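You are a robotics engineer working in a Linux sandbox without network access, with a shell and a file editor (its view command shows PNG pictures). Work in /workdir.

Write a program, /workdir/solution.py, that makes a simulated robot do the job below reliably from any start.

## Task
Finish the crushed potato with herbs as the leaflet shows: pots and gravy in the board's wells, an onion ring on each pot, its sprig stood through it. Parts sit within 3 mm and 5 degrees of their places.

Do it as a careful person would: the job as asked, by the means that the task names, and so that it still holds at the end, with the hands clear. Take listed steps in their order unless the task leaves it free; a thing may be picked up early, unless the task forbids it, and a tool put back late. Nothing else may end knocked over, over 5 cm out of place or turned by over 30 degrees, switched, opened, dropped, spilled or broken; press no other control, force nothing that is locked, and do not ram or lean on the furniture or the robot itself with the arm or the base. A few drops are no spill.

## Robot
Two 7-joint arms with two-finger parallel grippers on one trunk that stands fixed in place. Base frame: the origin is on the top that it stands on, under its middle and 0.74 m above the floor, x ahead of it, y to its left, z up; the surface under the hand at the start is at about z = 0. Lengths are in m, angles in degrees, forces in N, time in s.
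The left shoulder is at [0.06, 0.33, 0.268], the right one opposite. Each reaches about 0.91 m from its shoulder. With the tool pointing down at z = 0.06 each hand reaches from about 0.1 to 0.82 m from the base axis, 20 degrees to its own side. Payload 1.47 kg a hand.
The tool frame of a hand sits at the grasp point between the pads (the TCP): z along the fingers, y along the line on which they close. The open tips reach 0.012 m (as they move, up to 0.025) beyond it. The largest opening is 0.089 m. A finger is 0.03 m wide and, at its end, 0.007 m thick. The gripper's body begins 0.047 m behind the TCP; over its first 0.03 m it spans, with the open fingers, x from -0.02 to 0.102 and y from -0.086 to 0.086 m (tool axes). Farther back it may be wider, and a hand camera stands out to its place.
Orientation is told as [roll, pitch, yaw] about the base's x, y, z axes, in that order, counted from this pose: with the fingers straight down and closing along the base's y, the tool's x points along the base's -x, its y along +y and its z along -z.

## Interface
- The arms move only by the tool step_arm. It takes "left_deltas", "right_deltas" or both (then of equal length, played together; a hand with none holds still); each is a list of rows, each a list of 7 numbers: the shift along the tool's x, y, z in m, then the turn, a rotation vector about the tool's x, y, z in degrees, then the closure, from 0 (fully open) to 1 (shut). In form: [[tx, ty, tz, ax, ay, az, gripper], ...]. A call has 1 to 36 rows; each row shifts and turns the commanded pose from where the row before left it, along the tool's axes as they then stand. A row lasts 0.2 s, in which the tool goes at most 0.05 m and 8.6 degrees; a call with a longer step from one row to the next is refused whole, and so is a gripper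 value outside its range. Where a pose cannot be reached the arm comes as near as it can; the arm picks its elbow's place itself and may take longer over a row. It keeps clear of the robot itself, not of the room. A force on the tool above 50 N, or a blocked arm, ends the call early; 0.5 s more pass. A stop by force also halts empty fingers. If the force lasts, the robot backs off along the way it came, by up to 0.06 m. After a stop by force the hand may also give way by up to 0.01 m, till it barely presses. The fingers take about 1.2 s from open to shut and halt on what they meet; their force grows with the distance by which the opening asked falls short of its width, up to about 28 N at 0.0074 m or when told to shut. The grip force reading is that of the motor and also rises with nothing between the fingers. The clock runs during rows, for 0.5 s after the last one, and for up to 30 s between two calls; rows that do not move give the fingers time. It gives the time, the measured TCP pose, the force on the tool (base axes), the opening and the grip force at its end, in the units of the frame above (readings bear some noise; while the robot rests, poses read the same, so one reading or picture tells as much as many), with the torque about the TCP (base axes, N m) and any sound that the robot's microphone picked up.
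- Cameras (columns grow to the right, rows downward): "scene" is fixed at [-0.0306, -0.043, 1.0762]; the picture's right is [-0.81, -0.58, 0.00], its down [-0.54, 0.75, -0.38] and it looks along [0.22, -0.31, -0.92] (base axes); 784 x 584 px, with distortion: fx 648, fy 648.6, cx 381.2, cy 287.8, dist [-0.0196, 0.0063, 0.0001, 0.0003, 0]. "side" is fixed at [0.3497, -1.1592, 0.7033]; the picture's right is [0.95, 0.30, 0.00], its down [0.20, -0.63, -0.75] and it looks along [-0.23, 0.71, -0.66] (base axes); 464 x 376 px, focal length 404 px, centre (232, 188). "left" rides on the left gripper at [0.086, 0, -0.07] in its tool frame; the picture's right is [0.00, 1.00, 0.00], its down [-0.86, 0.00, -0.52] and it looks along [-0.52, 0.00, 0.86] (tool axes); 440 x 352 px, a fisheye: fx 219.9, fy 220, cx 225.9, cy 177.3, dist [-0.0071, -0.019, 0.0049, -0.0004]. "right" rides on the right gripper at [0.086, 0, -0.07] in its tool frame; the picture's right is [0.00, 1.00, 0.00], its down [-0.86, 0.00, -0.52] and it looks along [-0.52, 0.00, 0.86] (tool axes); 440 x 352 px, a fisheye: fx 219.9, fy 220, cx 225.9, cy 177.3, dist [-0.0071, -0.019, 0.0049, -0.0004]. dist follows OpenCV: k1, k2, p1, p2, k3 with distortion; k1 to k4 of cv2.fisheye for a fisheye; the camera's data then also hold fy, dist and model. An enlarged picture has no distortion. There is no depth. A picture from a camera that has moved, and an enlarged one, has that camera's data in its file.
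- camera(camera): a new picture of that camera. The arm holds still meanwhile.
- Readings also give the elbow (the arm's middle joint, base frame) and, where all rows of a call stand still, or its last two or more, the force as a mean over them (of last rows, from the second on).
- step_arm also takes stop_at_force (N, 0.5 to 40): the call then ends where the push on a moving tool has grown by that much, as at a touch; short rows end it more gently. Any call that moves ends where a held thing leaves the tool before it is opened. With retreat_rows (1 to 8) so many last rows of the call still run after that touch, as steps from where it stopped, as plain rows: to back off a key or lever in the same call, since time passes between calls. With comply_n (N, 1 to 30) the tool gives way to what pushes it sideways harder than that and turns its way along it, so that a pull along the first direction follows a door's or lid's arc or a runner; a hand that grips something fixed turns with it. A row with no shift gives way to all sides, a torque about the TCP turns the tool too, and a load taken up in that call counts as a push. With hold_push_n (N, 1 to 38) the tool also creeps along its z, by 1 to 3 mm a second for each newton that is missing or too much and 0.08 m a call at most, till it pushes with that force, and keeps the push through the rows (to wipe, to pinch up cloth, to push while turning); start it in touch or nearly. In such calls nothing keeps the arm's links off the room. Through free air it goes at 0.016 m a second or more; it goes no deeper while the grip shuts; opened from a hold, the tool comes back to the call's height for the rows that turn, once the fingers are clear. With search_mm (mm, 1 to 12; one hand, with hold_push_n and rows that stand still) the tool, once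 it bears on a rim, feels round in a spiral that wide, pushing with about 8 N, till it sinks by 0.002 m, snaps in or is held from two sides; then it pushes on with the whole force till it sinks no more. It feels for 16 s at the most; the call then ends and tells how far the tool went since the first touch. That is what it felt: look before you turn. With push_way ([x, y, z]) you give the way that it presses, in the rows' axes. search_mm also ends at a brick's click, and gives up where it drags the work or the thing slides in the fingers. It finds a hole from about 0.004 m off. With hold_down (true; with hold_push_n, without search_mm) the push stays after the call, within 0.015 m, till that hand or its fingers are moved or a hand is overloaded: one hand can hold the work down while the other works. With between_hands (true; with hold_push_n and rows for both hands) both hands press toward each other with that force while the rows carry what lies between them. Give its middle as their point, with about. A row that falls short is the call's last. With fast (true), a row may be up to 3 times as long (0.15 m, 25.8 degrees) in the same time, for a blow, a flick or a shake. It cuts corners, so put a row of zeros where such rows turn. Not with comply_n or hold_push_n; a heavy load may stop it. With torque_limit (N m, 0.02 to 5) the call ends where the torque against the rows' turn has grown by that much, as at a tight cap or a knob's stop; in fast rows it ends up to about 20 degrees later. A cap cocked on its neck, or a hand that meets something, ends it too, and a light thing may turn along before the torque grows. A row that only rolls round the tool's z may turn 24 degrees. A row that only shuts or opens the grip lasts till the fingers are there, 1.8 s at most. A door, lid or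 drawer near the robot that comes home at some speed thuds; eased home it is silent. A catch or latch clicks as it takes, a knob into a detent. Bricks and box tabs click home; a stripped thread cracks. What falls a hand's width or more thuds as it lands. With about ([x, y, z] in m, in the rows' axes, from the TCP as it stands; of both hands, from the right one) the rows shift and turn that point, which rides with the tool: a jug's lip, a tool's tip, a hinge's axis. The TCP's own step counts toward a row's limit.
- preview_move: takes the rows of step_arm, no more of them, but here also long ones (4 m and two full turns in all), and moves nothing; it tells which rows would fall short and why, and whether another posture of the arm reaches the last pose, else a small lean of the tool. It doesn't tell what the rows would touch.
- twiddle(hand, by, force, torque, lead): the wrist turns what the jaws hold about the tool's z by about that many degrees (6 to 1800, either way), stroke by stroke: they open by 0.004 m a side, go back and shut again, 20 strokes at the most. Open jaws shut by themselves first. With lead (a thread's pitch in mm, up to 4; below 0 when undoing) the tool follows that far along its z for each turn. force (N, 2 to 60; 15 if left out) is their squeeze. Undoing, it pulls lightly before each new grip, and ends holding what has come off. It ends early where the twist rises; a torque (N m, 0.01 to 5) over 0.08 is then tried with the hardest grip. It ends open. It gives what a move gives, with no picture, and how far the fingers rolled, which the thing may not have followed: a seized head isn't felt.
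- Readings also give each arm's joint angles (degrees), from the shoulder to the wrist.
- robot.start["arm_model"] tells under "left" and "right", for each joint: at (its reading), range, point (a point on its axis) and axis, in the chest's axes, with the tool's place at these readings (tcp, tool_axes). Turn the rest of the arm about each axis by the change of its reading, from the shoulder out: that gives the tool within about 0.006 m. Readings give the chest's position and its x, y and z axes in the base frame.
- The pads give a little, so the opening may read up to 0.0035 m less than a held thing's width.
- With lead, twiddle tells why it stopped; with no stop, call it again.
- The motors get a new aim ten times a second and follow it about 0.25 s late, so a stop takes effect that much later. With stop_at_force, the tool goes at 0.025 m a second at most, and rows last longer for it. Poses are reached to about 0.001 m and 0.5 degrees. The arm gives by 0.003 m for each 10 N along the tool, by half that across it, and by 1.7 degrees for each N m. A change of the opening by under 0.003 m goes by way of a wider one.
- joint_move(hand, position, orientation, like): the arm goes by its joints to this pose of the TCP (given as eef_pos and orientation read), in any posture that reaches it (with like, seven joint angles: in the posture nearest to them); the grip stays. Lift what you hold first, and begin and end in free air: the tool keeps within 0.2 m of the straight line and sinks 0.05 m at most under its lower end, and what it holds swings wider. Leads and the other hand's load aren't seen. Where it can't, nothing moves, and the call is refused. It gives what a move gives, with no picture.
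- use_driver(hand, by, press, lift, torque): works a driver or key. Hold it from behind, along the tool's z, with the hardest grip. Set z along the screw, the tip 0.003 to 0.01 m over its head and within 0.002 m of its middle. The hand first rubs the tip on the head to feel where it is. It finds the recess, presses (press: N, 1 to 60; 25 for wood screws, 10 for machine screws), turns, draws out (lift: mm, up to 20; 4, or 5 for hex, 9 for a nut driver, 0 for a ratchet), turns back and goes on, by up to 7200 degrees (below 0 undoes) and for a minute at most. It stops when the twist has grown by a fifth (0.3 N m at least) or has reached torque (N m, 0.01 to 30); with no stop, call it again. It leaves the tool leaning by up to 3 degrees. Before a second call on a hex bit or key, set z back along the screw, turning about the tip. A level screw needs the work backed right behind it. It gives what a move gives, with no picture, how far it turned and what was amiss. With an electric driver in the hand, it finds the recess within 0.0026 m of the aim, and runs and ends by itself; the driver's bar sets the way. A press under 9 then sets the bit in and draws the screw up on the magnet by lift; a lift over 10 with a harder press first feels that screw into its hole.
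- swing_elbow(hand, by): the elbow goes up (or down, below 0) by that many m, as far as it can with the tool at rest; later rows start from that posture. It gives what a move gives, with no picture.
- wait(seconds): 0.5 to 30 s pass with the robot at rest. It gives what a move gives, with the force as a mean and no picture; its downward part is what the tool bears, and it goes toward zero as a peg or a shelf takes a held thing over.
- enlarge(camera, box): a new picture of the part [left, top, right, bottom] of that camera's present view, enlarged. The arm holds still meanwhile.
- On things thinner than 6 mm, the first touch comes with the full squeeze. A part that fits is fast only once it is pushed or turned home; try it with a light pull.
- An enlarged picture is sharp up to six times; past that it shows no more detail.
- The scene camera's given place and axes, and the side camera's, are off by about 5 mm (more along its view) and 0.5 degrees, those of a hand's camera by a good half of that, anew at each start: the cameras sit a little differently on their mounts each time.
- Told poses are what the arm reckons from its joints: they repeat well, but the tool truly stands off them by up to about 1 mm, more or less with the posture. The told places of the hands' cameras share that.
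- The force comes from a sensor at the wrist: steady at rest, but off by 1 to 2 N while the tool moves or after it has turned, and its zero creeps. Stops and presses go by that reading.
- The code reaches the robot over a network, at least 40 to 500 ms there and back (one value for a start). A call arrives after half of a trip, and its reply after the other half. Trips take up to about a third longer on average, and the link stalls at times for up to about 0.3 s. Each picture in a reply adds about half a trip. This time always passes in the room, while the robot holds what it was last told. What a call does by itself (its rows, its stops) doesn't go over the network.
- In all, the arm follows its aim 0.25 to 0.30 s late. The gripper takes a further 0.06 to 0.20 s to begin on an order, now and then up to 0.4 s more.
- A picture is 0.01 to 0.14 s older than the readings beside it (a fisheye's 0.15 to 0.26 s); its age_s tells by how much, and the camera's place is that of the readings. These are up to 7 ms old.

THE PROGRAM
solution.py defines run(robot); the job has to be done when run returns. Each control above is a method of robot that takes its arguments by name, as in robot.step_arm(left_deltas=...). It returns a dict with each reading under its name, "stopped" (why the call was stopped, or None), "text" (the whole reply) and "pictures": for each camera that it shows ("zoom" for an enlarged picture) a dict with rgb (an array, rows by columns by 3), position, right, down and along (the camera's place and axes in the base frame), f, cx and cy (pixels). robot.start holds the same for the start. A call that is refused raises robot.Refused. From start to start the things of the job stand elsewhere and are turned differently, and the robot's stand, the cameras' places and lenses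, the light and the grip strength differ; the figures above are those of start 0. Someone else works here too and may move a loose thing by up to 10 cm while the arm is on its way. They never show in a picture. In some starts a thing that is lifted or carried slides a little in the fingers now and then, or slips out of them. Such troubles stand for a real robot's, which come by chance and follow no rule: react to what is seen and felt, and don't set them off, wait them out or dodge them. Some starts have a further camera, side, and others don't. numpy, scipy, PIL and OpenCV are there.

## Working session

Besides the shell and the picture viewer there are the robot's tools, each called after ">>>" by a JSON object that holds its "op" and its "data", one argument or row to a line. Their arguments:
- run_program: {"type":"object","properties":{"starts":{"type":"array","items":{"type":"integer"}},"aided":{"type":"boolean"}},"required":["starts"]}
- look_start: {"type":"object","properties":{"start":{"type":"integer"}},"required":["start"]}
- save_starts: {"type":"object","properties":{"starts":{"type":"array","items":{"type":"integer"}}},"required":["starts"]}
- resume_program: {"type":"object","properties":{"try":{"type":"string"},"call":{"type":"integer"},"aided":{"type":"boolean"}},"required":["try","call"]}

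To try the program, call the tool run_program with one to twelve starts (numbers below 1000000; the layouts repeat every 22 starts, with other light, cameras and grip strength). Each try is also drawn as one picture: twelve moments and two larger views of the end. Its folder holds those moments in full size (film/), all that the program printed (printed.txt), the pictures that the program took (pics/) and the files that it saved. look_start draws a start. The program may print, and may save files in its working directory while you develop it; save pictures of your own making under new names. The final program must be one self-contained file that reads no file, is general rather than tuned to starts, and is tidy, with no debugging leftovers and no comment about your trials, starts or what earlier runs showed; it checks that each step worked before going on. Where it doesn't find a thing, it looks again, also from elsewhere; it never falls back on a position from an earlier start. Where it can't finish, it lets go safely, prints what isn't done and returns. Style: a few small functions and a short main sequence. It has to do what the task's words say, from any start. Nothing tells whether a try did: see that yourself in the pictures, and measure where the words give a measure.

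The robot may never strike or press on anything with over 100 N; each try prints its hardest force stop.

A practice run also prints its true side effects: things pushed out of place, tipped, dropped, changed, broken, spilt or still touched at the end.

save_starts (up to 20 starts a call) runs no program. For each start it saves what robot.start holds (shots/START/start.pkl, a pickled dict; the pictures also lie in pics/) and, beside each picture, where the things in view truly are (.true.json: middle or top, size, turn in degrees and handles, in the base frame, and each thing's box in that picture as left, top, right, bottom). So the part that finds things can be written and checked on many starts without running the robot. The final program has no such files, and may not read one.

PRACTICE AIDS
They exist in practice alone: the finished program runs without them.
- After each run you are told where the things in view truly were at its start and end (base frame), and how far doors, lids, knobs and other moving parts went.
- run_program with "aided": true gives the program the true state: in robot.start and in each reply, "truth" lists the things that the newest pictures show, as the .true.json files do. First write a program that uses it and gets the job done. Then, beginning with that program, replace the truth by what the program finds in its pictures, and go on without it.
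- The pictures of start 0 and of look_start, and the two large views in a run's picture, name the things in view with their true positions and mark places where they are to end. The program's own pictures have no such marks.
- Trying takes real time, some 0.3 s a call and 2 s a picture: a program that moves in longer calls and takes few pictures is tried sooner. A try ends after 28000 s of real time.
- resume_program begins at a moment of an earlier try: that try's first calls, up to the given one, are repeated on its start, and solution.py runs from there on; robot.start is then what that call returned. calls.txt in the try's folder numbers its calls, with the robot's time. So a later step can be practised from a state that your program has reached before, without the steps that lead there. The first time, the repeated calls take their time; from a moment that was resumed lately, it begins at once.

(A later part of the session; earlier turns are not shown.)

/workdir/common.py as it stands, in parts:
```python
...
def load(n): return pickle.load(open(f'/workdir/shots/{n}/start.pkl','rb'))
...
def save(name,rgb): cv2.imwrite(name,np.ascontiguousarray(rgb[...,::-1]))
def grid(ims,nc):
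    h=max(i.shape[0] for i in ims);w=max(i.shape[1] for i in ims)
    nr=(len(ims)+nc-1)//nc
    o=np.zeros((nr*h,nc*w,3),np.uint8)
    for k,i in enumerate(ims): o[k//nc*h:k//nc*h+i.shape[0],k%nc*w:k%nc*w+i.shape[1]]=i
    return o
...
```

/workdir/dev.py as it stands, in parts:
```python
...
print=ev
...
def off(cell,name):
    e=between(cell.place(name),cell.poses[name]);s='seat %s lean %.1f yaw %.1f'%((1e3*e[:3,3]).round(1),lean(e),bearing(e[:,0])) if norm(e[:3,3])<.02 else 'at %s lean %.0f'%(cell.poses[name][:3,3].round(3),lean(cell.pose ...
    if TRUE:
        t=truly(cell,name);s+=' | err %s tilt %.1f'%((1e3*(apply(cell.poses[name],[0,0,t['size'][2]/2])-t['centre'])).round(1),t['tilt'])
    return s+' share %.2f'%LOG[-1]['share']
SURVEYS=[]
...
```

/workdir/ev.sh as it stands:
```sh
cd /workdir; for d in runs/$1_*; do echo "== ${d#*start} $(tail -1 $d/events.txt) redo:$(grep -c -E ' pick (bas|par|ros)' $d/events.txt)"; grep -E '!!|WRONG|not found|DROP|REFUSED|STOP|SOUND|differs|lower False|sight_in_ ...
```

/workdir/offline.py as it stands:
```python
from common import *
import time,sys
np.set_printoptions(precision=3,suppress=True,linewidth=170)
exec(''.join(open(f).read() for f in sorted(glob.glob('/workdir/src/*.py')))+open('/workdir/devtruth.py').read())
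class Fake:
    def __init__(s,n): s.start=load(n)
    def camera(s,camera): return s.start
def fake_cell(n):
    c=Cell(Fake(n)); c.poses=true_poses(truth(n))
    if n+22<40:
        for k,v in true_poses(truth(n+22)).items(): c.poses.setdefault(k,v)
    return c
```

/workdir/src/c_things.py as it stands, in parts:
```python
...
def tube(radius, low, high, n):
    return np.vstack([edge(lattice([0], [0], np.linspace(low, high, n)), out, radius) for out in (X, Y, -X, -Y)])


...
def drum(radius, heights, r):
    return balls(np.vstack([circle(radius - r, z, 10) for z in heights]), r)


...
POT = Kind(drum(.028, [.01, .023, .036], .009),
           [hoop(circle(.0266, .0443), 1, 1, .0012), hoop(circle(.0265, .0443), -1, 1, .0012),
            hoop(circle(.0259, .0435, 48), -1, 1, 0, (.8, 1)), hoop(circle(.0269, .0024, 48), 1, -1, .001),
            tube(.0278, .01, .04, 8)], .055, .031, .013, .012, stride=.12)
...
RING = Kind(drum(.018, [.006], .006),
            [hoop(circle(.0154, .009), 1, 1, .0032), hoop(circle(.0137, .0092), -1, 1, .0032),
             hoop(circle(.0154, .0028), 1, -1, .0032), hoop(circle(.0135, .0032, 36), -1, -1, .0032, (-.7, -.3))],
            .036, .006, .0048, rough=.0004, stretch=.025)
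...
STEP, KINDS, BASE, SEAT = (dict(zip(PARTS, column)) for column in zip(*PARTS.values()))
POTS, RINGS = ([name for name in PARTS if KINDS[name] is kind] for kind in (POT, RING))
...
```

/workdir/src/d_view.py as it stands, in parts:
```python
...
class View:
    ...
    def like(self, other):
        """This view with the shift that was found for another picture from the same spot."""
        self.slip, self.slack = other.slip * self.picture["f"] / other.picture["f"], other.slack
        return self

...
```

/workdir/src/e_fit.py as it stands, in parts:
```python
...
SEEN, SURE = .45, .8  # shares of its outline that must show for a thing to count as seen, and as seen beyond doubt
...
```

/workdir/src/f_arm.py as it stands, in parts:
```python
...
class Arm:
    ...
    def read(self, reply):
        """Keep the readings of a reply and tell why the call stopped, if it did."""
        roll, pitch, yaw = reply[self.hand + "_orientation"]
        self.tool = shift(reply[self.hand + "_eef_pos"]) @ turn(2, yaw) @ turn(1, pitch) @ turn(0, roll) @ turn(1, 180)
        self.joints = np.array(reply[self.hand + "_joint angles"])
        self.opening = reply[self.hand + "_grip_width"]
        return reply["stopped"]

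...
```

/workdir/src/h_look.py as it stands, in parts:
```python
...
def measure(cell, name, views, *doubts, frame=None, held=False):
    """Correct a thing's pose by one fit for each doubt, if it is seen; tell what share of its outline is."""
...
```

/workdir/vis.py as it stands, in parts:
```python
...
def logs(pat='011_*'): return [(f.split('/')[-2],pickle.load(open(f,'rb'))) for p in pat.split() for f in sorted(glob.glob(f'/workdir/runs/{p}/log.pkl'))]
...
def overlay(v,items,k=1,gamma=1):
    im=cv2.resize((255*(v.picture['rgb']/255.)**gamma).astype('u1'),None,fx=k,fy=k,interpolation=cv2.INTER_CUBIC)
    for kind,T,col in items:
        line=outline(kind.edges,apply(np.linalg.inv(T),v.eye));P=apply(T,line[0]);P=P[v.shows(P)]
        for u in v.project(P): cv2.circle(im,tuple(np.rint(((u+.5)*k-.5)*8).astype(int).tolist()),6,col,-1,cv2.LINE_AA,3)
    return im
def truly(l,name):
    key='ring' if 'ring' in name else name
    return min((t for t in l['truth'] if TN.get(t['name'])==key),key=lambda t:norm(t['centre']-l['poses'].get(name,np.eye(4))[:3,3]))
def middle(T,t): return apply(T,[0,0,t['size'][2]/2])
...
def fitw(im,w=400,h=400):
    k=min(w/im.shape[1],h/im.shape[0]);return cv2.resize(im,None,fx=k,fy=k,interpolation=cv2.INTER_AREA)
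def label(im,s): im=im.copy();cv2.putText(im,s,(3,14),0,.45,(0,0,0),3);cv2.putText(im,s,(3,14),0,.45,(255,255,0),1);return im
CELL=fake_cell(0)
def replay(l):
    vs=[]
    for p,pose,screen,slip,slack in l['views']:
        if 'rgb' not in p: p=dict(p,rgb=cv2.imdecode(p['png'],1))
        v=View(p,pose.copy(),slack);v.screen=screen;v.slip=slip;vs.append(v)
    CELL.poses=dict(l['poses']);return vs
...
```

```bash
cd /workdir && python judge.py 039; bash ev.sh 039 130
```

```text
039_start112 ok ring 0.0 sprig 2.0/2 | ring 1.4 sprig 2.2/3 | ring 1.4 sprig 2.1/2 | yaw 0
039_start113 ok ring 1.4 sprig 2.2/2 | ring 1.0 sprig 2.0/2 | ring 1.4 sprig 2.3/2 | yaw -1
039_start114 ok ring 1.4 sprig 2.2/2 | ring 1.0 sprig 3.2/3 | ring 0.0 sprig 2.3/2 | yaw 0
039_start115 ok ring 1.0 sprig 2.0/2 | ring 1.4 sprig 2.0/2 | ring 1.0 sprig 2.3/3 | yaw 1
039_start116 ok ring 0.0 sprig 1.0/2 | ring 1.0 sprig 1.4/2 | ring 0.0 sprig 2.3/2 | yaw 0
039_start117 FAIL ['rosemary sprig'] ring 1.0 sprig 2.0/2 | ring 1.0 sprig 2.2/2 | ring 1.4 sprig 3.2/2 | yaw 0
039_start118 ok ring 1.0 sprig 3.0/4 | ring 2.0 sprig 2.2/2 | ring 1.0 sprig 1.1/1 | yaw 0
039_start119 ok ring 0.0 sprig 2.2/2 | ring 1.4 sprig 2.0/2 | ring 1.0 sprig 2.3/2 | yaw 2
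== 112  1060 All parts sit in their places. redo:4
  139  !! pick the fingers did not get the black pot
== 113  1053 All parts sit in their places. redo:3
   49 find_all [] WRONG [basil off 19 tilt 90 z 16] cpu 12
  246  !! pick the gravy has been moved
  288 find_all [] WRONG [basil off 22 tilt 90 z 16] cpu 18
== 114  1557 All parts sit in their places. redo:11
  110  !! pick the black pot has been moved
  140 find_all [] WRONG [basil off 14 tilt 90 z 16] cpu 10
  654 lower False 16.9 cpu 0
== 115   835 All parts sit in their places. redo:4
  436 REFUSED joint_move it found no way there; nothing moved {hand: right position: array[ 0.509 -0.473 0.232] orientation: array
  470 lower False 17.4 cpu 0
== 116   807 All parts sit in their places. redo:3
   38 find_all [] WRONG [parsley off 22 tilt 90 z 17] cpu 13
  420 REFUSED joint_move it found no way there; nothing moved {hand: right position: array[ 0.42  -0.583 0.155] orientation: array
  480  !! pick the rosemary has been moved
  579  posture differs [ 117. -68. -8. 133. -38. 87. -135.] [ 89. -66. -2. 136. -20. 74. -153.]
  638 REFUSED joint_move it found no way there; nothing moved {hand: right position: array[ 0.427 -0.439 0.101] orientation: array
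  661 lower False 20.0 cpu 0
== 117  1001 All parts sit in their places. redo:5
== 118   924 All parts sit in their places. redo:5
  450 sight_in_hand False_ at [ 0.316 -0.319 0.107] lean 0 | err [-1.7 2. 0.2] tilt 2.0 share 0.00 cpu 5
  536 REFUSED joint_move it found no way there; nothing moved {hand: right position: array[ 0.472 -0.49  0.232] orientation: array
== 119  1132 All parts sit in their places. redo:7
  462 sight_in_hand False at [0.316 0.229 0.107] lean 0 | err [-0.9 -3.8 1.2] tilt 1.0 share nan cpu 3
  761  posture differs [ 96. -64. 8. 120. -29. 136. -102.] [171. -61. -8. 111. -6. 160. -17.]
  761  !! inspect the left arm took another posture
  873 REFUSED joint_move it found no way there; nothing moved {hand: right position: array[ 0.519 -0.146 0.235] orientation: array
```

```bash
cd /workdir && for n in 114 119; do grep -E "sight_in|lower|inspect .* (basil|parsley|rosemary) seat|pick (bas|par|ros)" runs/039_start$n/events.txt | awk '/pick/{f=1} f' | sed -e 's/cpu.*//' -e 's/sight_in_hand//' -e 's/ at \[[^]]*\]//' -e 's/yaw [-0-9.]*//' | awk '/pick/{printf "\n"} {$1=$1; printf "%s; ",$0}' | cut -c1-260; echo; done
```

```text
568 pick rosemary 0.0228; 581 True_ lean 1 | err [ 0.2 -0.1 0. ] tilt 1.0 share 0.83; 589 lower True -0.7; 603 inspect left rosemary seat [0.2 0.7 0. ] lean 4.5 | err [ 0.4 -0.4 -0.3] tilt 4.0 share 0.59; 
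634 pick rosemary 0.0228; 646 True_ lean 1 | err [-1.2 0. -1.7] tilt 1.0 share 0.94; 654 lower False 16.9; 687 True_ lean 1 | err [ 1.5 1. -0.1] tilt 1.0 share 0.93; 694 lower True -0.9; 709 inspect right rosemary seat [-0.6 0.3 0. ] lean 4.5 | err [-0.1 -0.1 
732 pick rosemary 0.0221; 744 True_ lean 0 | err [ 0.1 0.5 -0.7] tilt 0.0 share 0.92; 752 lower True 0.2; 768 inspect left rosemary seat [ 0.9 -0.3 0.1] lean 6.4 | err [ 0.5 -0.1 0.8] tilt 7.0 share 0.72; 
782 pick rosemary 0.0228; 794 True_ lean 1 | err [ 0.6 -0.4 -0.9] tilt 1.0 share 0.77; 802 lower True -1.0; 819 inspect left rosemary seat [0.2 0.5 0. ] lean 3.3 | err [ 1.2 -0.6 0.2] tilt 2.0 share 0.87; 
866 pick basil 0.0329; 887 True_ lean 2 | err [ 0.6 -0.7 -0. ] tilt 2.0 share 0.97; 896 lower True 0.0; 913 inspect right basil seat [-0.4 0.4 0. ] lean 3.9 | err [-1.2 0.8 -0.5] tilt 3.0 share 0.80; 
976 pick parsley 0.0347; 991 lower True -0.1; 
1021 pick parsley 0.0347; 1048 True_ lean 0 | err [-0.2 1.3 -0.1] tilt 0.0 share 1.00; 1056 lower True 0.2; 1078 inspect left parsley seat [-0.6 -0.6 0. ] lean 4.9 | err [ 0.3 0.4 -0.5] tilt 2.0 share 0.68; 
1092 pick parsley 0.0347; 1105 True_ lean 2 | err [ 1.6 -0.3 1. ] tilt 3.0 share 0.93; 1112 lower True 1.2; 1132 inspect left parsley seat [-0.3 -0.6 0. ] lean 4.5 | err [ 0.1 0.7 -0.3] tilt 5.0 share 0.76; 
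1147 pick parsley 0.0331; 1163 True_ lean 2 | err [0.1 0.8 0.2] tilt 2.0 share 0.97; 1170 lower True 0.3; 1189 inspect left parsley seat [-0.2 -0.4 0. ] lean 3.5 | err [ 0.1 0.7 -0. ] tilt 2.0 share 0.74; 1261 inspect left basil seat [-0.3 0.5 0. ] lean 4.3 | 
1346 pick rosemary 0.0228; 1357 True_ lean 2 | err [-0.8 -0.3 -0.9] tilt 1.0 share 0.82; 1365 lower True -1.2; 1381 inspect left rosemary seat [-0.6 0.2 0. ] lean 4.4 | err [-0.1 -0.6 -0. ] tilt 3.0 share 0.83; 
1408 pick rosemary 0.0232; 1417 True_ lean 2 | err [-0.1 0.6 0.7] tilt 2.0 share 0.88; 1425 lower True -0.6; 1442 inspect right rosemary seat [-0.4 -0.4 0. ] lean 3.4 | err [ 0. -0.5 0. ] tilt 2.0 share 0.67; 1536 inspect left basil seat [-0.5 -0.2 0. ] lean 4


445 pick parsley 0.0332; 462 False lean 0 | err [-0.9 -3.8 1.2] tilt 1.0 share nan; 469 True_ lean 1 | err [-1.1 -0. -1.2] tilt 1.0 share 0.91; 478 lower True -0.1; 500 inspect right parsley seat [ 1. -0.5 0.1] lean 6.6 | err [ 0.7 0.1 -0.9] tilt 7.0 share 0.5
531 pick parsley 0.0344; 546 True_ lean 2 | err [-0.5 -0.6 -0.8] tilt 2.0 share 0.98; 555 lower True 0.2; 575 inspect left parsley seat [ 0.3 -0.6 0. ] lean 3.9 | err [-0.6 1.5 -0.3] tilt 2.0 share 0.85; 
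607 pick rosemary 0.0232; 622 True_ lean 1 | err [-1.2 1.8 -0.7] tilt 1.0 share 0.81; 631 lower True -0.0; 646 inspect left rosemary seat [-1. -0.2 0.1] lean 6.8 | err [-2.3 0.6 0.1] tilt 7.0 share 0.74; 
661 pick rosemary 0.0224; 678 True_ lean 1 | err [-1. 1.4 -1.6] tilt 1.0 share 0.81; 686 lower True -1.7; 700 inspect left rosemary seat [-0.5 -0.4 0. ] lean 4.2 | err [-2.9 -0. -0.5] tilt 3.0 share 0.61; 
725 pick rosemary 0.022; 742 True_ lean 2 | err [-1.5 -0.2 1.3] tilt 2.0 share 0.91; 750 lower True 0.8; 
868 pick basil 0.0332; 898 True_ lean 1 | err [-0.5 -0.1 -0.6] tilt 1.0 share 0.97; 907 lower True -0.1; 925 inspect right basil seat [-0.4 -0.1 0. ] lean 3.1 | err [-0.3 1.2 0.1] tilt 2.0 share 0.71; 945 inspect left rosemary seat [-1. 0.5 0.1] lean 7.0 | err
961 pick rosemary 0.0228; 974 True_ lean 2 | err [-0.9 0.4 0.5] tilt 2.0 share 0.77; 982 lower True 0.1; 1000 inspect left rosemary seat [-0.3 0.3 0. ] lean 2.9 | err [-2.7 -0.1 -0.1] tilt 2.0 share 0.93; 1112 inspect left basil seat [-0.4 -0.1 0. ] lean 3.5 |
```

```bash
cd /workdir && cat > t1.py <<'E'
exec(open('vis.py').read())
ims=[]
for pat,t0,t1 in [('039_start114',625,653),('039_start115',440,469),('039_start116',638,660)]:
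  (n,L),=logs(pat);row=[]
  for i,l in enumerate(L):
    if t0<l['t']<t1 and l['tag']=='sight_in_hand':
        t=truly(l,l['name'])
        print(n,i,round(l['t']),l['name'],len(l['views']),'share %.2f'%l['share'],'err',(1e3*(middle(l['after'],t)-t['centre'])).round(1),'moved',(1e3*(l['after']-l['poses'][l['name']])[:3,3]).round(1),t['tilt'],[ (v.eye.round(2),(v.slip/v.picture['f']*230).round(1)) for v in replay(l)])
        if l['name']!='board':
          for v in replay(l): row.append(label(fitw(overlay(v,[(KINDS[l['name']],l['after'],(255,0,0))],1,.7),300,300),f"{i} {l['name']}"))
  ims+=row[-6:]
save('o.png',grid(ims,6))
E
python t1.py | sed 's/array//g'
```

```text
039_start114 56 635 blue pot 1 share 0.89 err [ 0.2  0.1 -0.1] moved [-1.  -0.3  0.1] 0 [(([0.39, 0.17, 0.27]), ([0., 0.]))]
039_start114 57 646 blue pot 2 share 0.74 err [ 0.3  0.1 -0.1] moved [0.1 0.  0. ] 0 [(([0.28, 0.41, 0.27]), ([0., 0.])), (([0.61, 0.13, 0.35]), ([0., 0.]))]
039_start114 58 646 board 2 share 0.84 err [ 0.9  0.2 -0.5] moved [0.4 0.2 0.3] 0 [(([0.28, 0.41, 0.27]), ([0.6, 0.7])), (([0.61, 0.13, 0.35]), ([-0.1, -0.4]))]
039_start114 59 646 rosemary 3 share 0.94 err [-1.2  0.  -1.7] moved [-1.9  0.1 -2.5] 1 [(([0.39, 0.17, 0.27]), ([0., 0.])), (([0.27, 0.41, 0.27]), ([0.6, 0.7])), (([0.61, 0.13, 0.35]), ([-0.1, -0.4]))]
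039_start115 48 446 black pot 1 share 0.71 err [-0.5  1.3 -0.5] moved [-0.6  0.4  0.1] 0 [(([ 0.36, -0.38,  0.15]), ([0., 0.]))]
039_start115 49 463 black pot 2 share 0.44 err [-0.5  1.3 -0.5] moved [0. 0. 0.] 0 [(([ 0.17, -0.07,  0.27]), ([0., 0.])), (([ 0.39, -0.11,  0.27]), ([0., 0.]))]
039_start115 50 463 basil 1 share 1.00 err [-2.9  0.5 -0.7] moved [-2.8  0.5 -1.1] 0 [(([ 0.36, -0.38,  0.15]), ([0., 0.]))]
039_start116 94 643 red pot 1 share 0.73 err [-0.7 -0.3  0.9] moved [ 0.8 -0.6  0. ] 0 [(([ 0.23, -0.34,  0.29]), ([0., 0.]))]
039_start116 95 655 red pot 2 share 0.72 err [-0.8 -0.3  0.9] moved [-0.1 -0.  -0. ] 0 [(([ 0.39, -0.18,  0.23]), ([0., 0.])), (([0.18, 0.  , 0.27]), ([0., 0.]))]
039_start116 96 655 board 2 share 0.72 err [-0.2  0.1  1. ] moved [ 0.7 -0.  -0.1] 0 [(([ 0.39, -0.18,  0.23]), ([0.2, 0.2])), (([0.18, 0.  , 0.27]), ([-0.7, -0.1]))]
039_start116 97 655 parsley 3 share 0.95 err [-0.3 -1.6  1.6] moved [ 0.2 -2.8  1. ] 1 [(([ 0.23, -0.34,  0.29]), ([0., 0.])), (([ 0.39, -0.18,  0.23]), ([0.2, 0.2])), (([0.18, 0.  , 0.27]), ([-0.7, -0.1]))]
```

View /workdir/o.png

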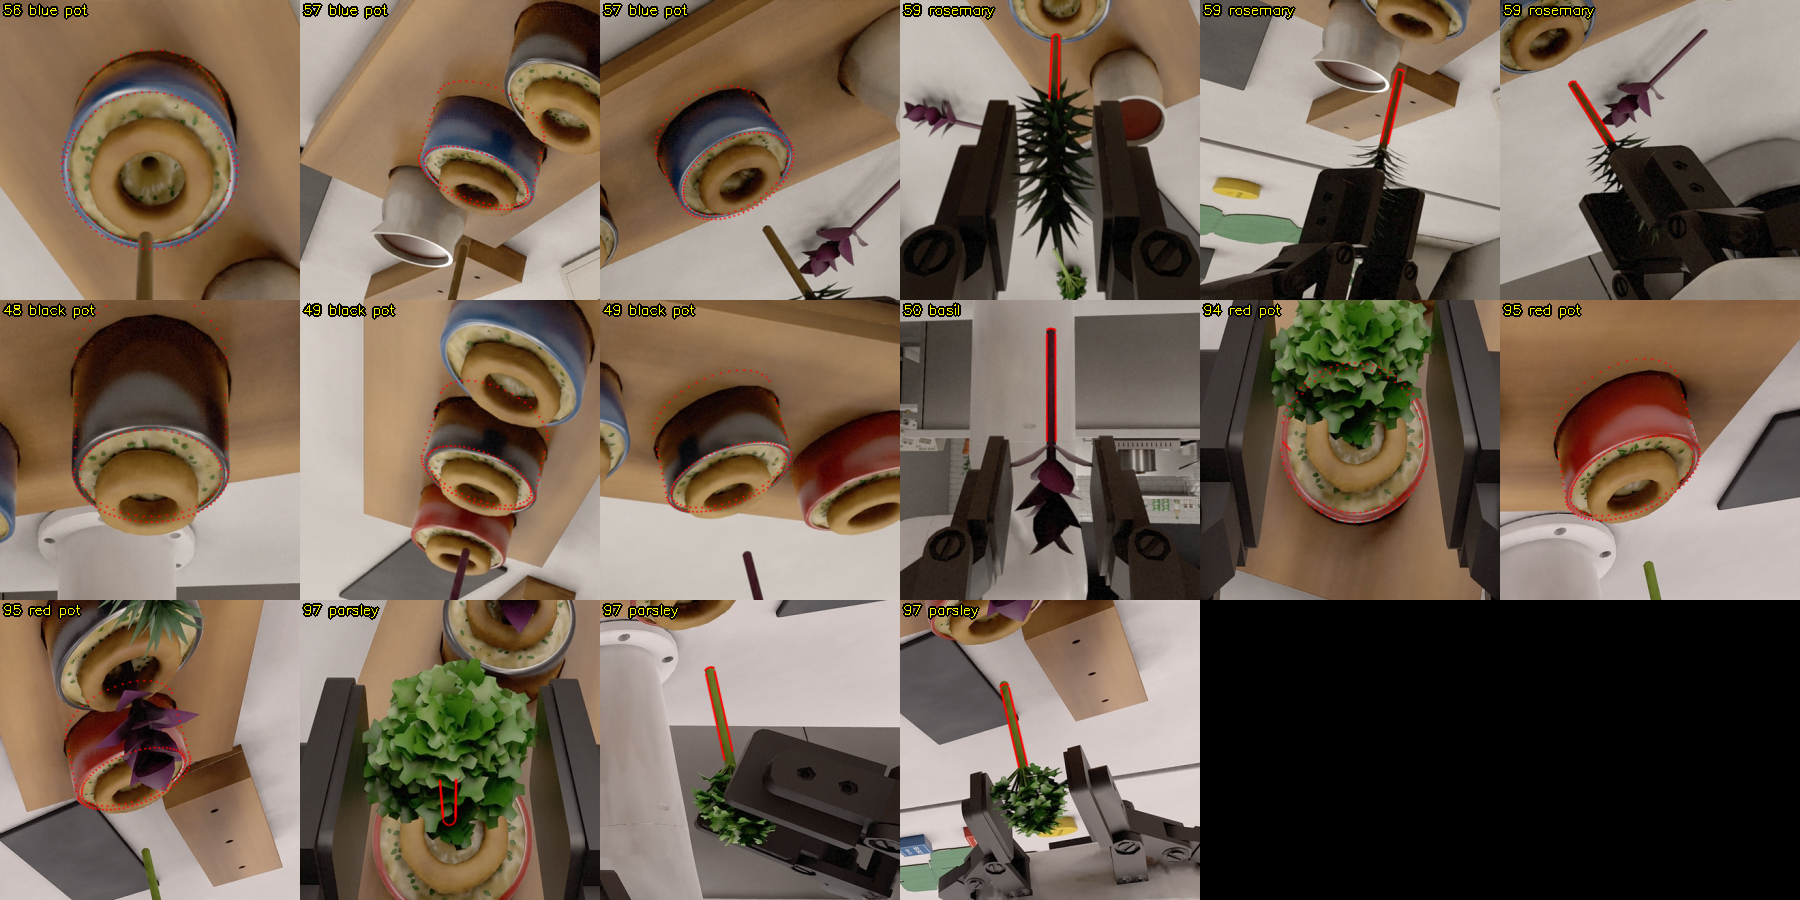

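```bash
cd /workdir && ls runs | tail -2 && awk '$1>1250 && $1<1345' runs/039_start114/events.txt | cut -c1-150; cat > t2.py <<'E'
exec(open('vis.py').read())
W=[]
for f in sorted(glob.glob('runs/03[69]_*/log.pkl')):
    L=pickle.load(open(f,'rb'))
    for i,l in enumerate(L):
        if l['tag']=='sight_in_hand' and l['name'] in POTS and len(l['views'])==2:
            s=next(m for m in L[i:] if m['name'] not in POTS+['board'])
            if KINDS[s['name']] in SPRIGS: W.append((f.split('/')[1],i,l,s))
base=list(POT.edges);rb=RING.body.copy()
for tag in sys.argv[1:]:
    POT.edges=base[:-1]+[tube(.0278,.013,.042,20)] if 't' in tag else base
    RING.body=drum(.0195,[.006],.0075) if 'r' in tag else rb
    sh=[];res=[];err=[]
    for n,i,l,s in W:
        vs=replay(l)
        if 's' in tag:
            for v in vs: v.slack=.001
        sh.append(measure(CELL,l['name'],vs,l['args'][0],frame=l['args'][1]))
        if len(s['views'])==3 and sh[-1]>SEEN:
            pot=CELL.poses[l['name']];ps=replay(s);CELL.poses[l['name']]=pot
            for p,v in zip(ps[1:],vs): p.like(v)
            s0=[p.slip.copy() for p in ps];q=measure(CELL,s['name'],ps,s['args'][0],frame=s['args'][1],held=True)
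            if q>SEEN:
                T=CELL.poses[s['name']]
                res.append(np.sqrt(sum(((p.slip-a)**2).sum()*(((T[:3,3]-p.eye)@p.pose[:3,2])/p.picture['f']*1e3)**2 for p,a in zip(ps,s0))))
                t,tp=truly(s,s['name']),truly(s,l['name']);err.append(1e3*(middle(T,t)-t['centre']-middle(pot,tp)+tp['centre']))
    print(tag,len(sh),len(res),'share',np.nanpercentile(sh,[0,5,25,50,90]).round(2),'resid',np.percentile(res,[50,75,90,100]).round(2),'rms err',np.sqrt(np.mean(np.square(err),0)).round(2),flush=True)
E
export OMP_NUM_THREADS=1; (python t2.py 0 r > a0.txt 2>&1 &  python t2.py rt rts > a1.txt 2>&1; wait); cat a0.txt a1.txt
```

```text
039_start118
039_start119
 1256 inspect left third ring seat [ 0.3 -0.1 -0.8] lean 0.0 yaw -60.0 | err [ 0.6 0.5 -0. ] tilt 0.0 share 0.88 cpu 2
 1261 inspect left basil seat [-0.3 0.5 0. ] lean 4.3 yaw 0.1 | err [ 0.5 1.7 -0.4] tilt 3.0 share 0.95 cpu 1
 1267 inspect left parsley seat [-0.3 -0.4 0. ] lean 3.4 yaw -0.0 | err [ 0.1 0.7 -0.4] tilt 2.0 share 0.81 cpu 1
 1273 inspect left rosemary seat [-0.4 0.6 0. ] lean 5.0 yaw 0.1 | err [ 0. -0. 1.] tilt 4.0 share 0.73 cpu 1
 1273 Setback: the rosemary has shifted
 1308 find_all []  [] cpu 6
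 1308 choose_move rosemary left 0.3 True cpu 1
 1330 inspect left rosemary seat [-0.7 -0.2 0. ] lean 5.2 yaw -0.1 | err [ 0.1 -0.1 1. ] tilt 4.0 share 0.64 cpu 2
 1330 choose_move rosemary left 0.4 True cpu 1
0 49 45 share [0.39 0.46 0.59 0.69 0.77] resid [0.38 0.52 0.88 1.64] rms err [0.72 0.66 0.98]
r 49 45 share [0.41 0.5  0.62 0.72 0.82] resid [0.34 0.51 0.82 1.17] rms err [0.69 0.66 1.01]
rt 49 46 share [0.46 0.47 0.61 0.67 0.77] resid [0.37 0.51 0.87 1.59] rms err [0.69 0.64 1.04]
rts 49 46 share [0.55 0.57 0.62 0.68 0.78] resid [0.37 0.47 0.8  1.44] rms err [0.63 0.62 0.99]
```

```bash
cd /workdir && cat > t3.py <<'E'
import pickle,glob,re,itertools,sys
for f in sorted(g for p in sys.argv[1:] for g in glob.glob(f'runs/{p}_*/log.pkl')):
    L=pickle.load(open(f,'rb'));ev=open(f.replace('log.pkl','events.txt')).read();o=[]
    for k,tn in(('basil','purple basil sprig'),('parsley','parsley sprig'),('rosemary','rosemary sprig')):
        picks=[int(t) for t in re.findall(r'(\d+) pick '+k,ev)];puts=[int(t) for t in re.findall(r'(\d+) put ',ev)]
        for a,b in zip(picks,picks[1:]+[1e9]):
            a=min([p for p in puts if p>a]+[1e9])
            H=[(l['t'],t['tilt']) for l in L if a<l['t']<b-3 for t in l['truth'] if t['name']==tn]
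            G=[(int(v),int(next(g)[0]-a)) for v,g in itertools.groupby(H,key=lambda h:h[1])]
            if H and H[0][1]<6 and H[-1][0]-a>60: o.append(k[:3]+' '+'>'.join('%d@%d'%g if i else '%d'%g[0] for i,g in enumerate(G))+'..%d'%(H[-1][0]-a))
    print(f.split('/')[1][9:],' | '.join(o))
E
python t3.py 027 028 035 039
```

```text
Traceback (most recent call last):
  File "/workdir/t3.py", line 3, in <module>
    L=pickle.load(open(f,'rb'));ev=open(f.replace('log.pkl','events.txt')).read();o=[]
                                   ~~~~^^^^^^^^^^^^^^^^^^^^^^^^^^^^^^^^^^^
FileNotFoundError: [Errno 2] No such file or directory: 'runs/027_start66/events.txt'
```

```bash
cd /workdir && python t3.py 028 035 039
```

```text
72 bas 2..678 | par 2..318 | ros 2..120
73 bas 2..1162 | par 3..962 | ros 2..115 | ros 3..124 | ros 2..115
74 bas 2..132 | par 3..60 | par 3..511 | ros 2..323
75 bas 2..298 | par 2..131 | ros 2..472
76 bas 2..624 | par 2..461 | ros 2..168
77 bas 2..115 | par 2>3@88..283 | ros 2..208
78 bas 3>4@129..377 | par 2..119 | ros 2..259
83 bas 2..381 | par 2..296 | ros 2..128
104 
105 bas 2..361 | par 2..271 | ros 2..171
106 bas 1..392 | par 3..214 | ros 2..117
107 bas 2..624 | par 2..155 | ros 1..377
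108 bas 3..685 | par 2..988 | ros 2..854
109 bas 3..807 | par 2..195 | ros 3..483
110 bas 2..309 | par 3..205 | ros 2..117
111 bas 2..282 | par 2..199 | ros 3..126
112 bas 3..372 | par 2..280 | ros 2..138
113 bas 2..159 | par 2..334 | ros 2..248
114 bas 3..648 | par 2..373 | ros 2>4@106..523 | ros 2..119
115 bas 2..329 | par 2..181 | ros 3..109
116 bas 2..345 | par 2..114 | ros 2..210
117 bas 2..128 | par 2..486 | ros 2..239
118 bas 2..438 | par 4..188 | ros 1..114
119 bas 2..212 | par 2..565 | ros 2..137
```

```bash
cd /workdir && wc -l src/*.py && cat mk.sh ed.py && cat src/a_geom.py src/b_kin.py src/c_things.py src/d_view.py
```

```text
  108 src/a_geom.py
   84 src/b_kin.py
  107 src/c_things.py
   46 src/d_view.py
  103 src/e_fit.py
   88 src/f_arm.py
  295 src/g_plan.py
  142 src/h_look.py
  229 src/i_survey.py
  201 src/j_job.py
 1403 total
cd /workdir
if [ "$1" = final ]; then cat src/*.py > solution.py; else cat src/*.py devtruth.py spy.py dev.py $1 > solution.py; fi
python -c "import solution" && python -m pyflakes solution.py 2>/dev/null | head; echo built
def sub(f,a,b):
    f='/workdir/'+(f if '.' in f else __import__('glob').glob(f'src/{f}_*.py')[0])
    s=open(f).read(); assert s.count(a)==1,(f,a,s.count(a)); open(f,'w').write(s.replace(a,b))
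def span(f,a,b,new):
    f='/workdir/'+(f if '.' in f else __import__('glob').glob(f'src/{f}_*.py')[0])
    s=open(f).read(); i=s.index(a); j=s.index(b,i) if b else len(s); open(f,'w').write(s[:i]+new+s[j:])
"""Plate the potato tasting board: pots, gravy, onion rings, then the sprigs.

Lengths are in metres, angles in degrees, poses are 4 x 4 matrices in the base frame.
"""
from contextlib import suppress
from copy import copy
from dataclasses import dataclass, replace
from functools import cached_property
from operator import attrgetter, itemgetter

import cv2
import numpy as np
from scipy.ndimage import map_coordinates
from scipy.sparse.csgraph import shortest_path
from scipy.spatial.distance import cdist
from scipy.spatial.transform import Rotation

X, Y, Z = np.eye(3)


class Setback(Exception):
    """A step did not work out; the robot has to look again."""


# ---------------------------------------------------------------- geometry

def turn(axis, degrees):
    """Rotation about axis 0, 1 or 2; a stack of them for an array of angles."""
    a, i, j = np.radians(degrees), (axis + 1) % 3, (axis + 2) % 3
    T = np.tile(np.eye(4), np.shape(a) + (1, 1))
    T[..., i, i] = T[..., j, j] = np.cos(a)
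    T[..., j, i], T[..., i, j] = np.sin(a), -np.sin(a)
    return T


def shift(vector):
    T = np.eye(4)
    T[:3, 3] = vector
    return T


def twist(rotvec):
    T = np.eye(4)
    T[:3, :3] = Rotation.from_rotvec(rotvec, degrees=True).as_matrix()
    return T


def spin(T):
    return Rotation.from_matrix(T[:3, :3]).as_rotvec(degrees=True)


def between(a, b):
    """Pose b as seen from pose a."""
    return np.linalg.inv(a) @ b


def apply(T, points):
    """Move points by a pose; a fourth column (a ball's radius) is kept."""
    points = np.array(points, float)
    points[..., :3] = points[..., :3] @ T[:3, :3].T + T[:3, 3]
    return points


def norm(v):
    return np.sqrt(np.einsum("...i,...i", v, v))


def unit(v):
    return v / (norm(v)[..., None] + 1e-12)


def wrap(degrees):
    return (degrees + 180) % 360 - 180


def bearing(v):
    return np.degrees(np.arctan2(v[..., 1], v[..., 0]))


def lean(T):
    return np.degrees(np.arccos(np.clip(T[2, 2], -1, 1)))


def pointed(T, axis):
    """The pose turned the shortest way so that its z lies along the axis."""
    pivot = np.cross(T[:3, 2], axis)
    angle = np.degrees(np.arctan2(norm(pivot), T[:3, 2] @ axis))
    return T @ twist(T[:3, :3].T @ unit(pivot) * angle)


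def lattice(*axes):
    return np.stack(np.meshgrid(*axes, indexing="ij"), -1).reshape(-1, len(axes)).astype(float)


def circle(radius, z, n=72):
    a = np.linspace(-np.pi, np.pi, n, endpoint=False)
    return np.stack([radius * np.cos(a), radius * np.sin(a), z + 0 * a], 1)


def balls(points, radius):
    return np.c_[points, np.full(len(points), radius)]


def gap(a, b):
    """Smallest distance between two sets of balls."""
    return ((cdist(a[:, :3], b[:, :3]) - b[:, 3]).min(1) - a[:, 3]).min()


# ---------------------------------------------------------------- the robot's build

UPPER_ARM, FOREARM, WRIST = np.array([[.0525, 0, .293], [-.0775, 0, .3425], [-.076, 0, .2468]])
LOWEST = np.array([-175, -80, -175, -3, -175, -95, -175])
HIGHEST = np.array([175, 118, 175, 181, 175, 178, 175])
PARKED = np.array([-90., -10, 0, 110, 0, 80, 0])
OPEN = .089
MOUNT = shift([.0863, 0, -.0704]) @ turn(1, -31.14) @ turn(2, 90)
FARTHEST = .68  # how far ahead the arms may go: the top ends at a wall
TRUNK = np.r_[balls(lattice([0], [0], [.02, .06]), .05),
              balls(lattice([-.03, 0, .03, .055], [-.012, .012], [.105]), .024),
              balls(lattice([-.07], [0], np.arange(0, 1, .04)), .04),
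              balls(lattice([.06], [-.33, .33], np.arange(0, .2, .03)), .052),
              balls(lattice([.06], [-.33, .33], [-.025]), .072)]
KEEP_OUT = balls(lattice([.06], [-.33, .33], np.linspace(.05, .2, 6)), np.tile([.086] * 3 + [.072] * 3, 2))


def attitude(heading, tilt):
    """Fingers down, the camera's side toward the heading, then tipped so that the camera rises."""
    return turn(2, heading) @ turn(1, -tilt) @ turn(0, 180)


def fingertip(opening):
    """How far the tips reach beyond the TCP at this opening."""
    return np.interp(opening, [0, .02, .036, .058, .075, OPEN], [.0245, .025, .0245, .0217, .0175, .012])


def hand_balls(opening):
    y, tip = opening / 2 + .004, fingertip(opening)
    return np.r_[balls(lattice([-.011, 0, .011], [-y, y], tip - np.array([.004, .016, .028])), .004),
                 balls(lattice([0], [-y - .006, y + .006], [tip - .045]), .016),
                 balls(lattice([0], [-y - .017, y + .017], [tip - .07, tip - .09]), .021),
                 balls(lattice([0], [-.035, 0, .035], [-.09]), .03),
                 balls(lattice([0], [-.012, .012], [-.12, -.15]), .042),
                 balls(lattice([-.04], [-.012, .012], [-.102, -.125]), .02),
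                 balls(np.linspace(MOUNT[:3, 3] - .006 * Z, [.04, 0, -.125], 4), [.024, .012, .012, .012])]


def shoulder(side):
    return np.array([.06, .33 * side, .268])


def forward(side, joints):
    """The tool's pose and balls round the links. side is 1 for left, -1 for right."""
    q = joints * np.resize([-side, 1], 7)
    housing = shift(shoulder(side)) @ turn(2, q[0]) @ turn(1, q[1])
    upper = housing @ turn(2, q[2])
    fore = upper @ shift(UPPER_ARM) @ turn(1, q[3])
    wrist = fore @ shift(FOREARM) @ turn(2, q[4]) @ turn(1, q[5])
    links = np.r_[apply(housing, [[0, .07, 0, .068], [0, .065, .06, .062], [0, .055, .115, .06]]),
                  apply(upper, [[0, 0, 0, .085], [0, 0, .1, .08], [0, 0, .2, .06]]),
                  apply(fore, [[0, 0, 0, .09], [-.06, 0, .06, .075], [-.0775, 0, .13, .055],
                               [-.0775, 0, .2, .05], [-.0775, 0, .27, .065], [-.0775, 0, .3425, .075]]),
                  apply(wrist, [[-.076, 0, z, .045] for z in (-.01, .03, .07)])]
    return wrist @ shift(WRIST) @ turn(2, q[6] + 180), links


def postures(side, tool):
    """Joint angles that give this tool pose, solved for a fan of last-joint angles."""
    q7, branch = lattice(np.arange(-135, 136, 3), [1, -1]).T
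    wrist = tool @ turn(2, 180 - q7) @ shift(-WRIST)
    d = np.einsum("nji,nj->ni", wrist[:, :3, :3], wrist[:, :3, 3] - shoulder(side))
    a, b = norm(UPPER_ARM), norm(FOREARM)
    with np.errstate(invalid="ignore"):
        q4 = np.degrees(np.arccos(UPPER_ARM @ FOREARM / (a * b))
                        + np.arccos(((d * d).sum(1) - a * a - b * b) / (2 * a * b)))
        v = turn(1, -q4)[:, :3, :3] @ UPPER_ARM + FOREARM
        q6 = wrap(np.degrees(branch * np.arccos(v[:, 2] / norm(d[:, ::2]))) - bearing(d[:, ::-2]))
    q5 = wrap(bearing(v) - bearing(np.einsum("nij,nj->ni", turn(1, q6)[:, :3, :3], d)))
    R = wrist @ turn(1, -q6) @ turn(2, -q5) @ turn(1, -q4)
    s = -np.sign(R[:, 2, :1])
    q1, q3 = bearing(s * R[:, :2, 2]), bearing(s * R[:, 2, :2] * [-1, 1])
    q2 = s[:, 0] * np.degrees(np.arccos(np.clip(R[:, 2, 2], -1, 1)))
    q = np.stack([q1, q2, q3, q4, q5, q6, q7], 1) * np.resize([-side, 1], 7)
    return q[((q > LOWEST + 4) & (q < HIGHEST - 4)).all(1)]


def strain(q):
    """How awkward postures are: twisted, near a joint's end, low in the elbow, stretched out or folded up."""
    room, dip, bend = np.minimum(q - LOWEST, HIGHEST - q), abs(q[..., 1:2]), q[..., 3:4]
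    excess = np.concatenate([1.5 - room / 12, dip / 20 - 3, 3 - bend / 22, bend / 5 - 33], -1)
    return ((q[..., ::2] / [150, 60, 110, 130]) ** 2).sum(-1) + (np.maximum(0, excess) ** 2).sum(-1)


# ---------------------------------------------------------------- the things of the job

@dataclass(eq=False)
class Kind:
    """A sort of thing. Its origin is the middle of its foot, its z points up when it stands."""
    body: np.ndarray          # balls that fill it
    edges: list = ()          # its outline, see edge()
    width: float = 0          # between the pads
    hold: float = 0           # height at which it is held
    below: float = 0          # how far the fingers may reach under that point
    sunk: float = 0           # how deep it stands in a hole
    keyed: bool = False       # its turn about z matters
    stride: float = 1         # how far it is carried in one go
    rough: float = .0002      # how far its outline strays from the model
    stretch: float = .004     # and by what share its size does

    @property
    def height(self):
        return self.body[:, 2:].sum(1).max()


def edge(points, out, radius=0, facing=(-.71, .71)):
    """Points along a corner that looks toward out, rounded with the radius about them.

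    It shows where the cosine between out and the way to the eye lies within facing:
    by default, where it is part of the silhouette.
    """
    return np.c_[points, unit(np.gradient(points, axis=0)), unit(out + 0 * points),
                 np.tile([radius, *facing], (len(points), 1))]


def hoop(points, outward, upward, *rest):
    return edge(points, outward * unit(points - points.mean(0)) + upward * Z, *rest)


def tube(radius, low, high, n):
    return np.vstack([edge(lattice([0], [0], np.linspace(low, high, n)), out, radius) for out in (X, Y, -X, -Y)])


def lip(radius):
    points = circle(radius, .0598, 90)
    return points + unit(points * [1, 1, 0]) * .0038 * np.exp(-((bearing(points)[:, None] + 90) / 17.5) ** 2)


def block(length, width, height, feet=0, holes=(), r=.008):
    x, y = (np.linspace(r - s / 2, s / 2 - r, int(s / .015)) for s in (length, width))
    corners = np.array([[1, 1, 2], [-1, 1, 2], [-1, -1, 2], [1, -1, 2]]) * [length, width, height] / 2
    sides = [(np.linspace(a, b, 20), unit((a + b) * [1, 1, 0])) for a, b in zip(corners, np.roll(corners, 1, 0))]
    edges = [edge(p, out + Z, *SHARP) for p, out in sides]
    edges += [edge(p - (height - feet) * Z, out - Z) for p, out in sides]
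    edges += [hoop(circle(radius, height) + at * X, -1, 1, *SHARP) for at, radius in holes]
    brim = np.vstack([np.linspace(p[0], p[-1], int(norm(p[0] - p[-1]) / .007)) - .002 * (out + Z) for p, out in sides])
    body = np.r_[balls(lattice(x, y, [height - r]), r), balls(brim, .003)]
    return Kind(body, edges, keyed=True, rough=.0004, stretch=.002)


def drum(radius, heights, r):
    return balls(np.vstack([circle(radius - r, z, 10) for z in heights]), r)


def sprig(length, stalk, r, width):
    body = np.r_[balls(lattice([0], [0], np.arange(.003, stalk, .006)), .003),
                 balls(lattice([0], [0], np.linspace(stalk + .012, length - .012, 4)), width / 2)]
    return Kind(body, [tube(r, .002, .046, 80), hoop(circle(r - .0005, .0005, 24), 1, -1, .0005)],
                width, stalk + .017, .012, .037, rough=.00015)


SHARP = 0, (-.7, 1)
BORE, PLAY = .02, .0012  # depth of the hole in the potato, and the room round a stem in it
SLOPE = np.radians(1.8)  # the lean at which a sprig is left resting in it
WELLS = (-.125, -.035, .055, .14)
BOARD = block(.36, .12, .03, .006, zip(WELLS, (.0295, .0295, .0295, .0238)))
STAND, SLATE = block(.17, .05, .028), block(.2, .075, .005)
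LEAFLET = Kind(apply(turn(0, 60), balls(lattice(np.linspace(-.21, .21, 18), np.linspace(0, .3, 13), [-.01]), .02)))
POT = Kind(drum(.028, [.01, .023, .036], .009),
           [hoop(circle(.0266, .0443), 1, 1, .0012), hoop(circle(.0265, .0443), -1, 1, .0012),
            hoop(circle(.0259, .0435, 48), -1, 1, 0, (.8, 1)), hoop(circle(.0269, .0024, 48), 1, -1, .001),
            tube(.0278, .01, .04, 8)], .055, .031, .013, .012, stride=.12)
POURER = Kind(drum(.023, [.01, .03, .05], .009),
              [hoop(lip(.0183), -1, 1, *SHARP), hoop(lip(.0206), 1, 1, *SHARP),
               hoop(circle(.0214, .0027, 48), 1, -1, .001), tube(.0232, .018, .034, 8)],
              .044, .031, .013, .012, keyed=True, stride=.12)
RING = Kind(drum(.018, [.006], .006),
            [hoop(circle(.0154, .009), 1, 1, .0032), hoop(circle(.0137, .0092), -1, 1, .0032),
             hoop(circle(.0154, .0028), 1, -1, .0032), hoop(circle(.0135, .0032, 36), -1, -1, .0032, (-.7, -.3))],
            .036, .006, .0048, rough=.0004, stretch=.025)
PARSLEY, BASIL, ROSEMARY = SPRIGS = (sprig(.082, .048, .00173, .034), sprig(.086, .048, .00177, .033),
                                     sprig(.103, .06, .0016, .023))
FINGERS = Kind(None, [edge(np.linspace(a, b, n) * [1, side, 1], Z, 0, (-1, 1)) for side in (1, -1) for a, b, n in [
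    ([.014, .047, .012], [.014, .0505, .012], 10), ([.012, .0458, .012], [-.014, .0458, .012], 20),
    ([-.016, .0458, .01], [-.016, .0458, -.018], 20), ([.014, .0525, .01], [.014, .0525, 0], 10)]], stretch=0)

# Each part's step in the leaflet, its kind, what it goes on, and its place there.
PARTS = {"red pot": (2, POT, "board", [WELLS[0], 0, .018]),
         "black pot": (2, POT, "board", [WELLS[1], 0, .018]),
         "blue pot": (2, POT, "board", [WELLS[2], 0, .018]),
         "gravy": (3, POURER, "board", [WELLS[3], 0, .018]),
         "first ring": (4, RING, "red pot", [0, 0, .045]),
         "second ring": (4, RING, "black pot", [0, 0, .045]),
         "third ring": (4, RING, "blue pot", [0, 0, .045]),
         "basil": (5, BASIL, "black pot", [0, 0, .02]),
         "parsley": (5, PARSLEY, "red pot", [0, 0, .02]),
         "rosemary": (5, ROSEMARY, "blue pot", [0, 0, .02])}
STEP, KINDS, BASE, SEAT = (dict(zip(PARTS, column)) for column in zip(*PARTS.values()))
POTS, RINGS = ([name for name in PARTS if KINDS[name] is kind] for kind in (POT, RING))
KINDS.update(board=BOARD, stand=STAND, slate=SLATE, leaflet=LEAFLET)

# ---------------------------------------------------------------- pictures

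class View:
    """A picture, the camera's pose, and balls for whatever may stand in the line of sight."""

    def __init__(self, picture, pose, slack=.0007):
        self.picture, self.pose, self.eye, self.screen = picture, pose, pose[:3, 3], np.zeros((0, 4))
        self.slip, self.slack = np.zeros(2), slack  # its known shift in pixels, and the doubt left in metres

    def project(self, points):
        p, d = self.picture, (points - self.eye) @ self.pose[:3, :3]
        if p.get("model") == "fisheye":
            angle = np.minimum(np.arctan2(norm(d[..., :2])[..., None], d[..., 2:]), 1.6)
            flat = unit(d[..., :2]) * angle * np.polyval([*p["dist"][::-1], 1], angle ** 2)
        else:
            flat = d[..., :2] / np.maximum(d[..., 2:], 1e-3)
        return flat * [p["f"], p.get("fy", p["f"])] + [p["cx"] - .5, p["cy"] - .5] + self.slip

    def like(self, other):
        """This view with the shift that was found for another picture from the same spot."""
        self.slip, self.slack = other.slip * self.picture["f"] / other.picture["f"], other.slack
        return self

    def shows(self, points):
        size = np.array(self.picture["rgb"].shape[1::-1])
        inside = (abs(self.project(points) - size / 2) < size / 2 - 5).all(1)
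        return inside & (unit(points - self.eye) @ self.pose[:3, 2] > .52) & ~hidden(self.eye, points, self.screen)

    @cached_property
    def slopes(self):
        """For twelve directions, how fast the colour changes and how much that is like an edge (0 to 1)."""
        tone = np.log(cv2.GaussianBlur(self.picture["rgb"].astype("f4"), (0, 0), 1) + 20)
        tone += 1.5 * (tone - tone.mean(2, keepdims=True))
        dy, dx = np.gradient(tone, axis=(0, 1))
        slope = np.array([norm(x * dx + y * dy) for x, y, _ in circle(1, 0, 24)[:12].tolist()])
        return slope, slope / (slope + np.roll(slope, 6, 0) + 2 * np.median(slope) + .003)


def hidden(eye, points, screen):
    """Which points have one of the balls between them and the eye."""
    to_ball = screen[:, :3] - eye
    along = unit(points - eye) @ to_ball.T
    miss = (to_ball ** 2).sum(1) - along ** 2
    return ((miss < screen[:, 3] ** 2) & (along > .04) & (along < norm(points - eye)[:, None] - .004)).any(1)
```

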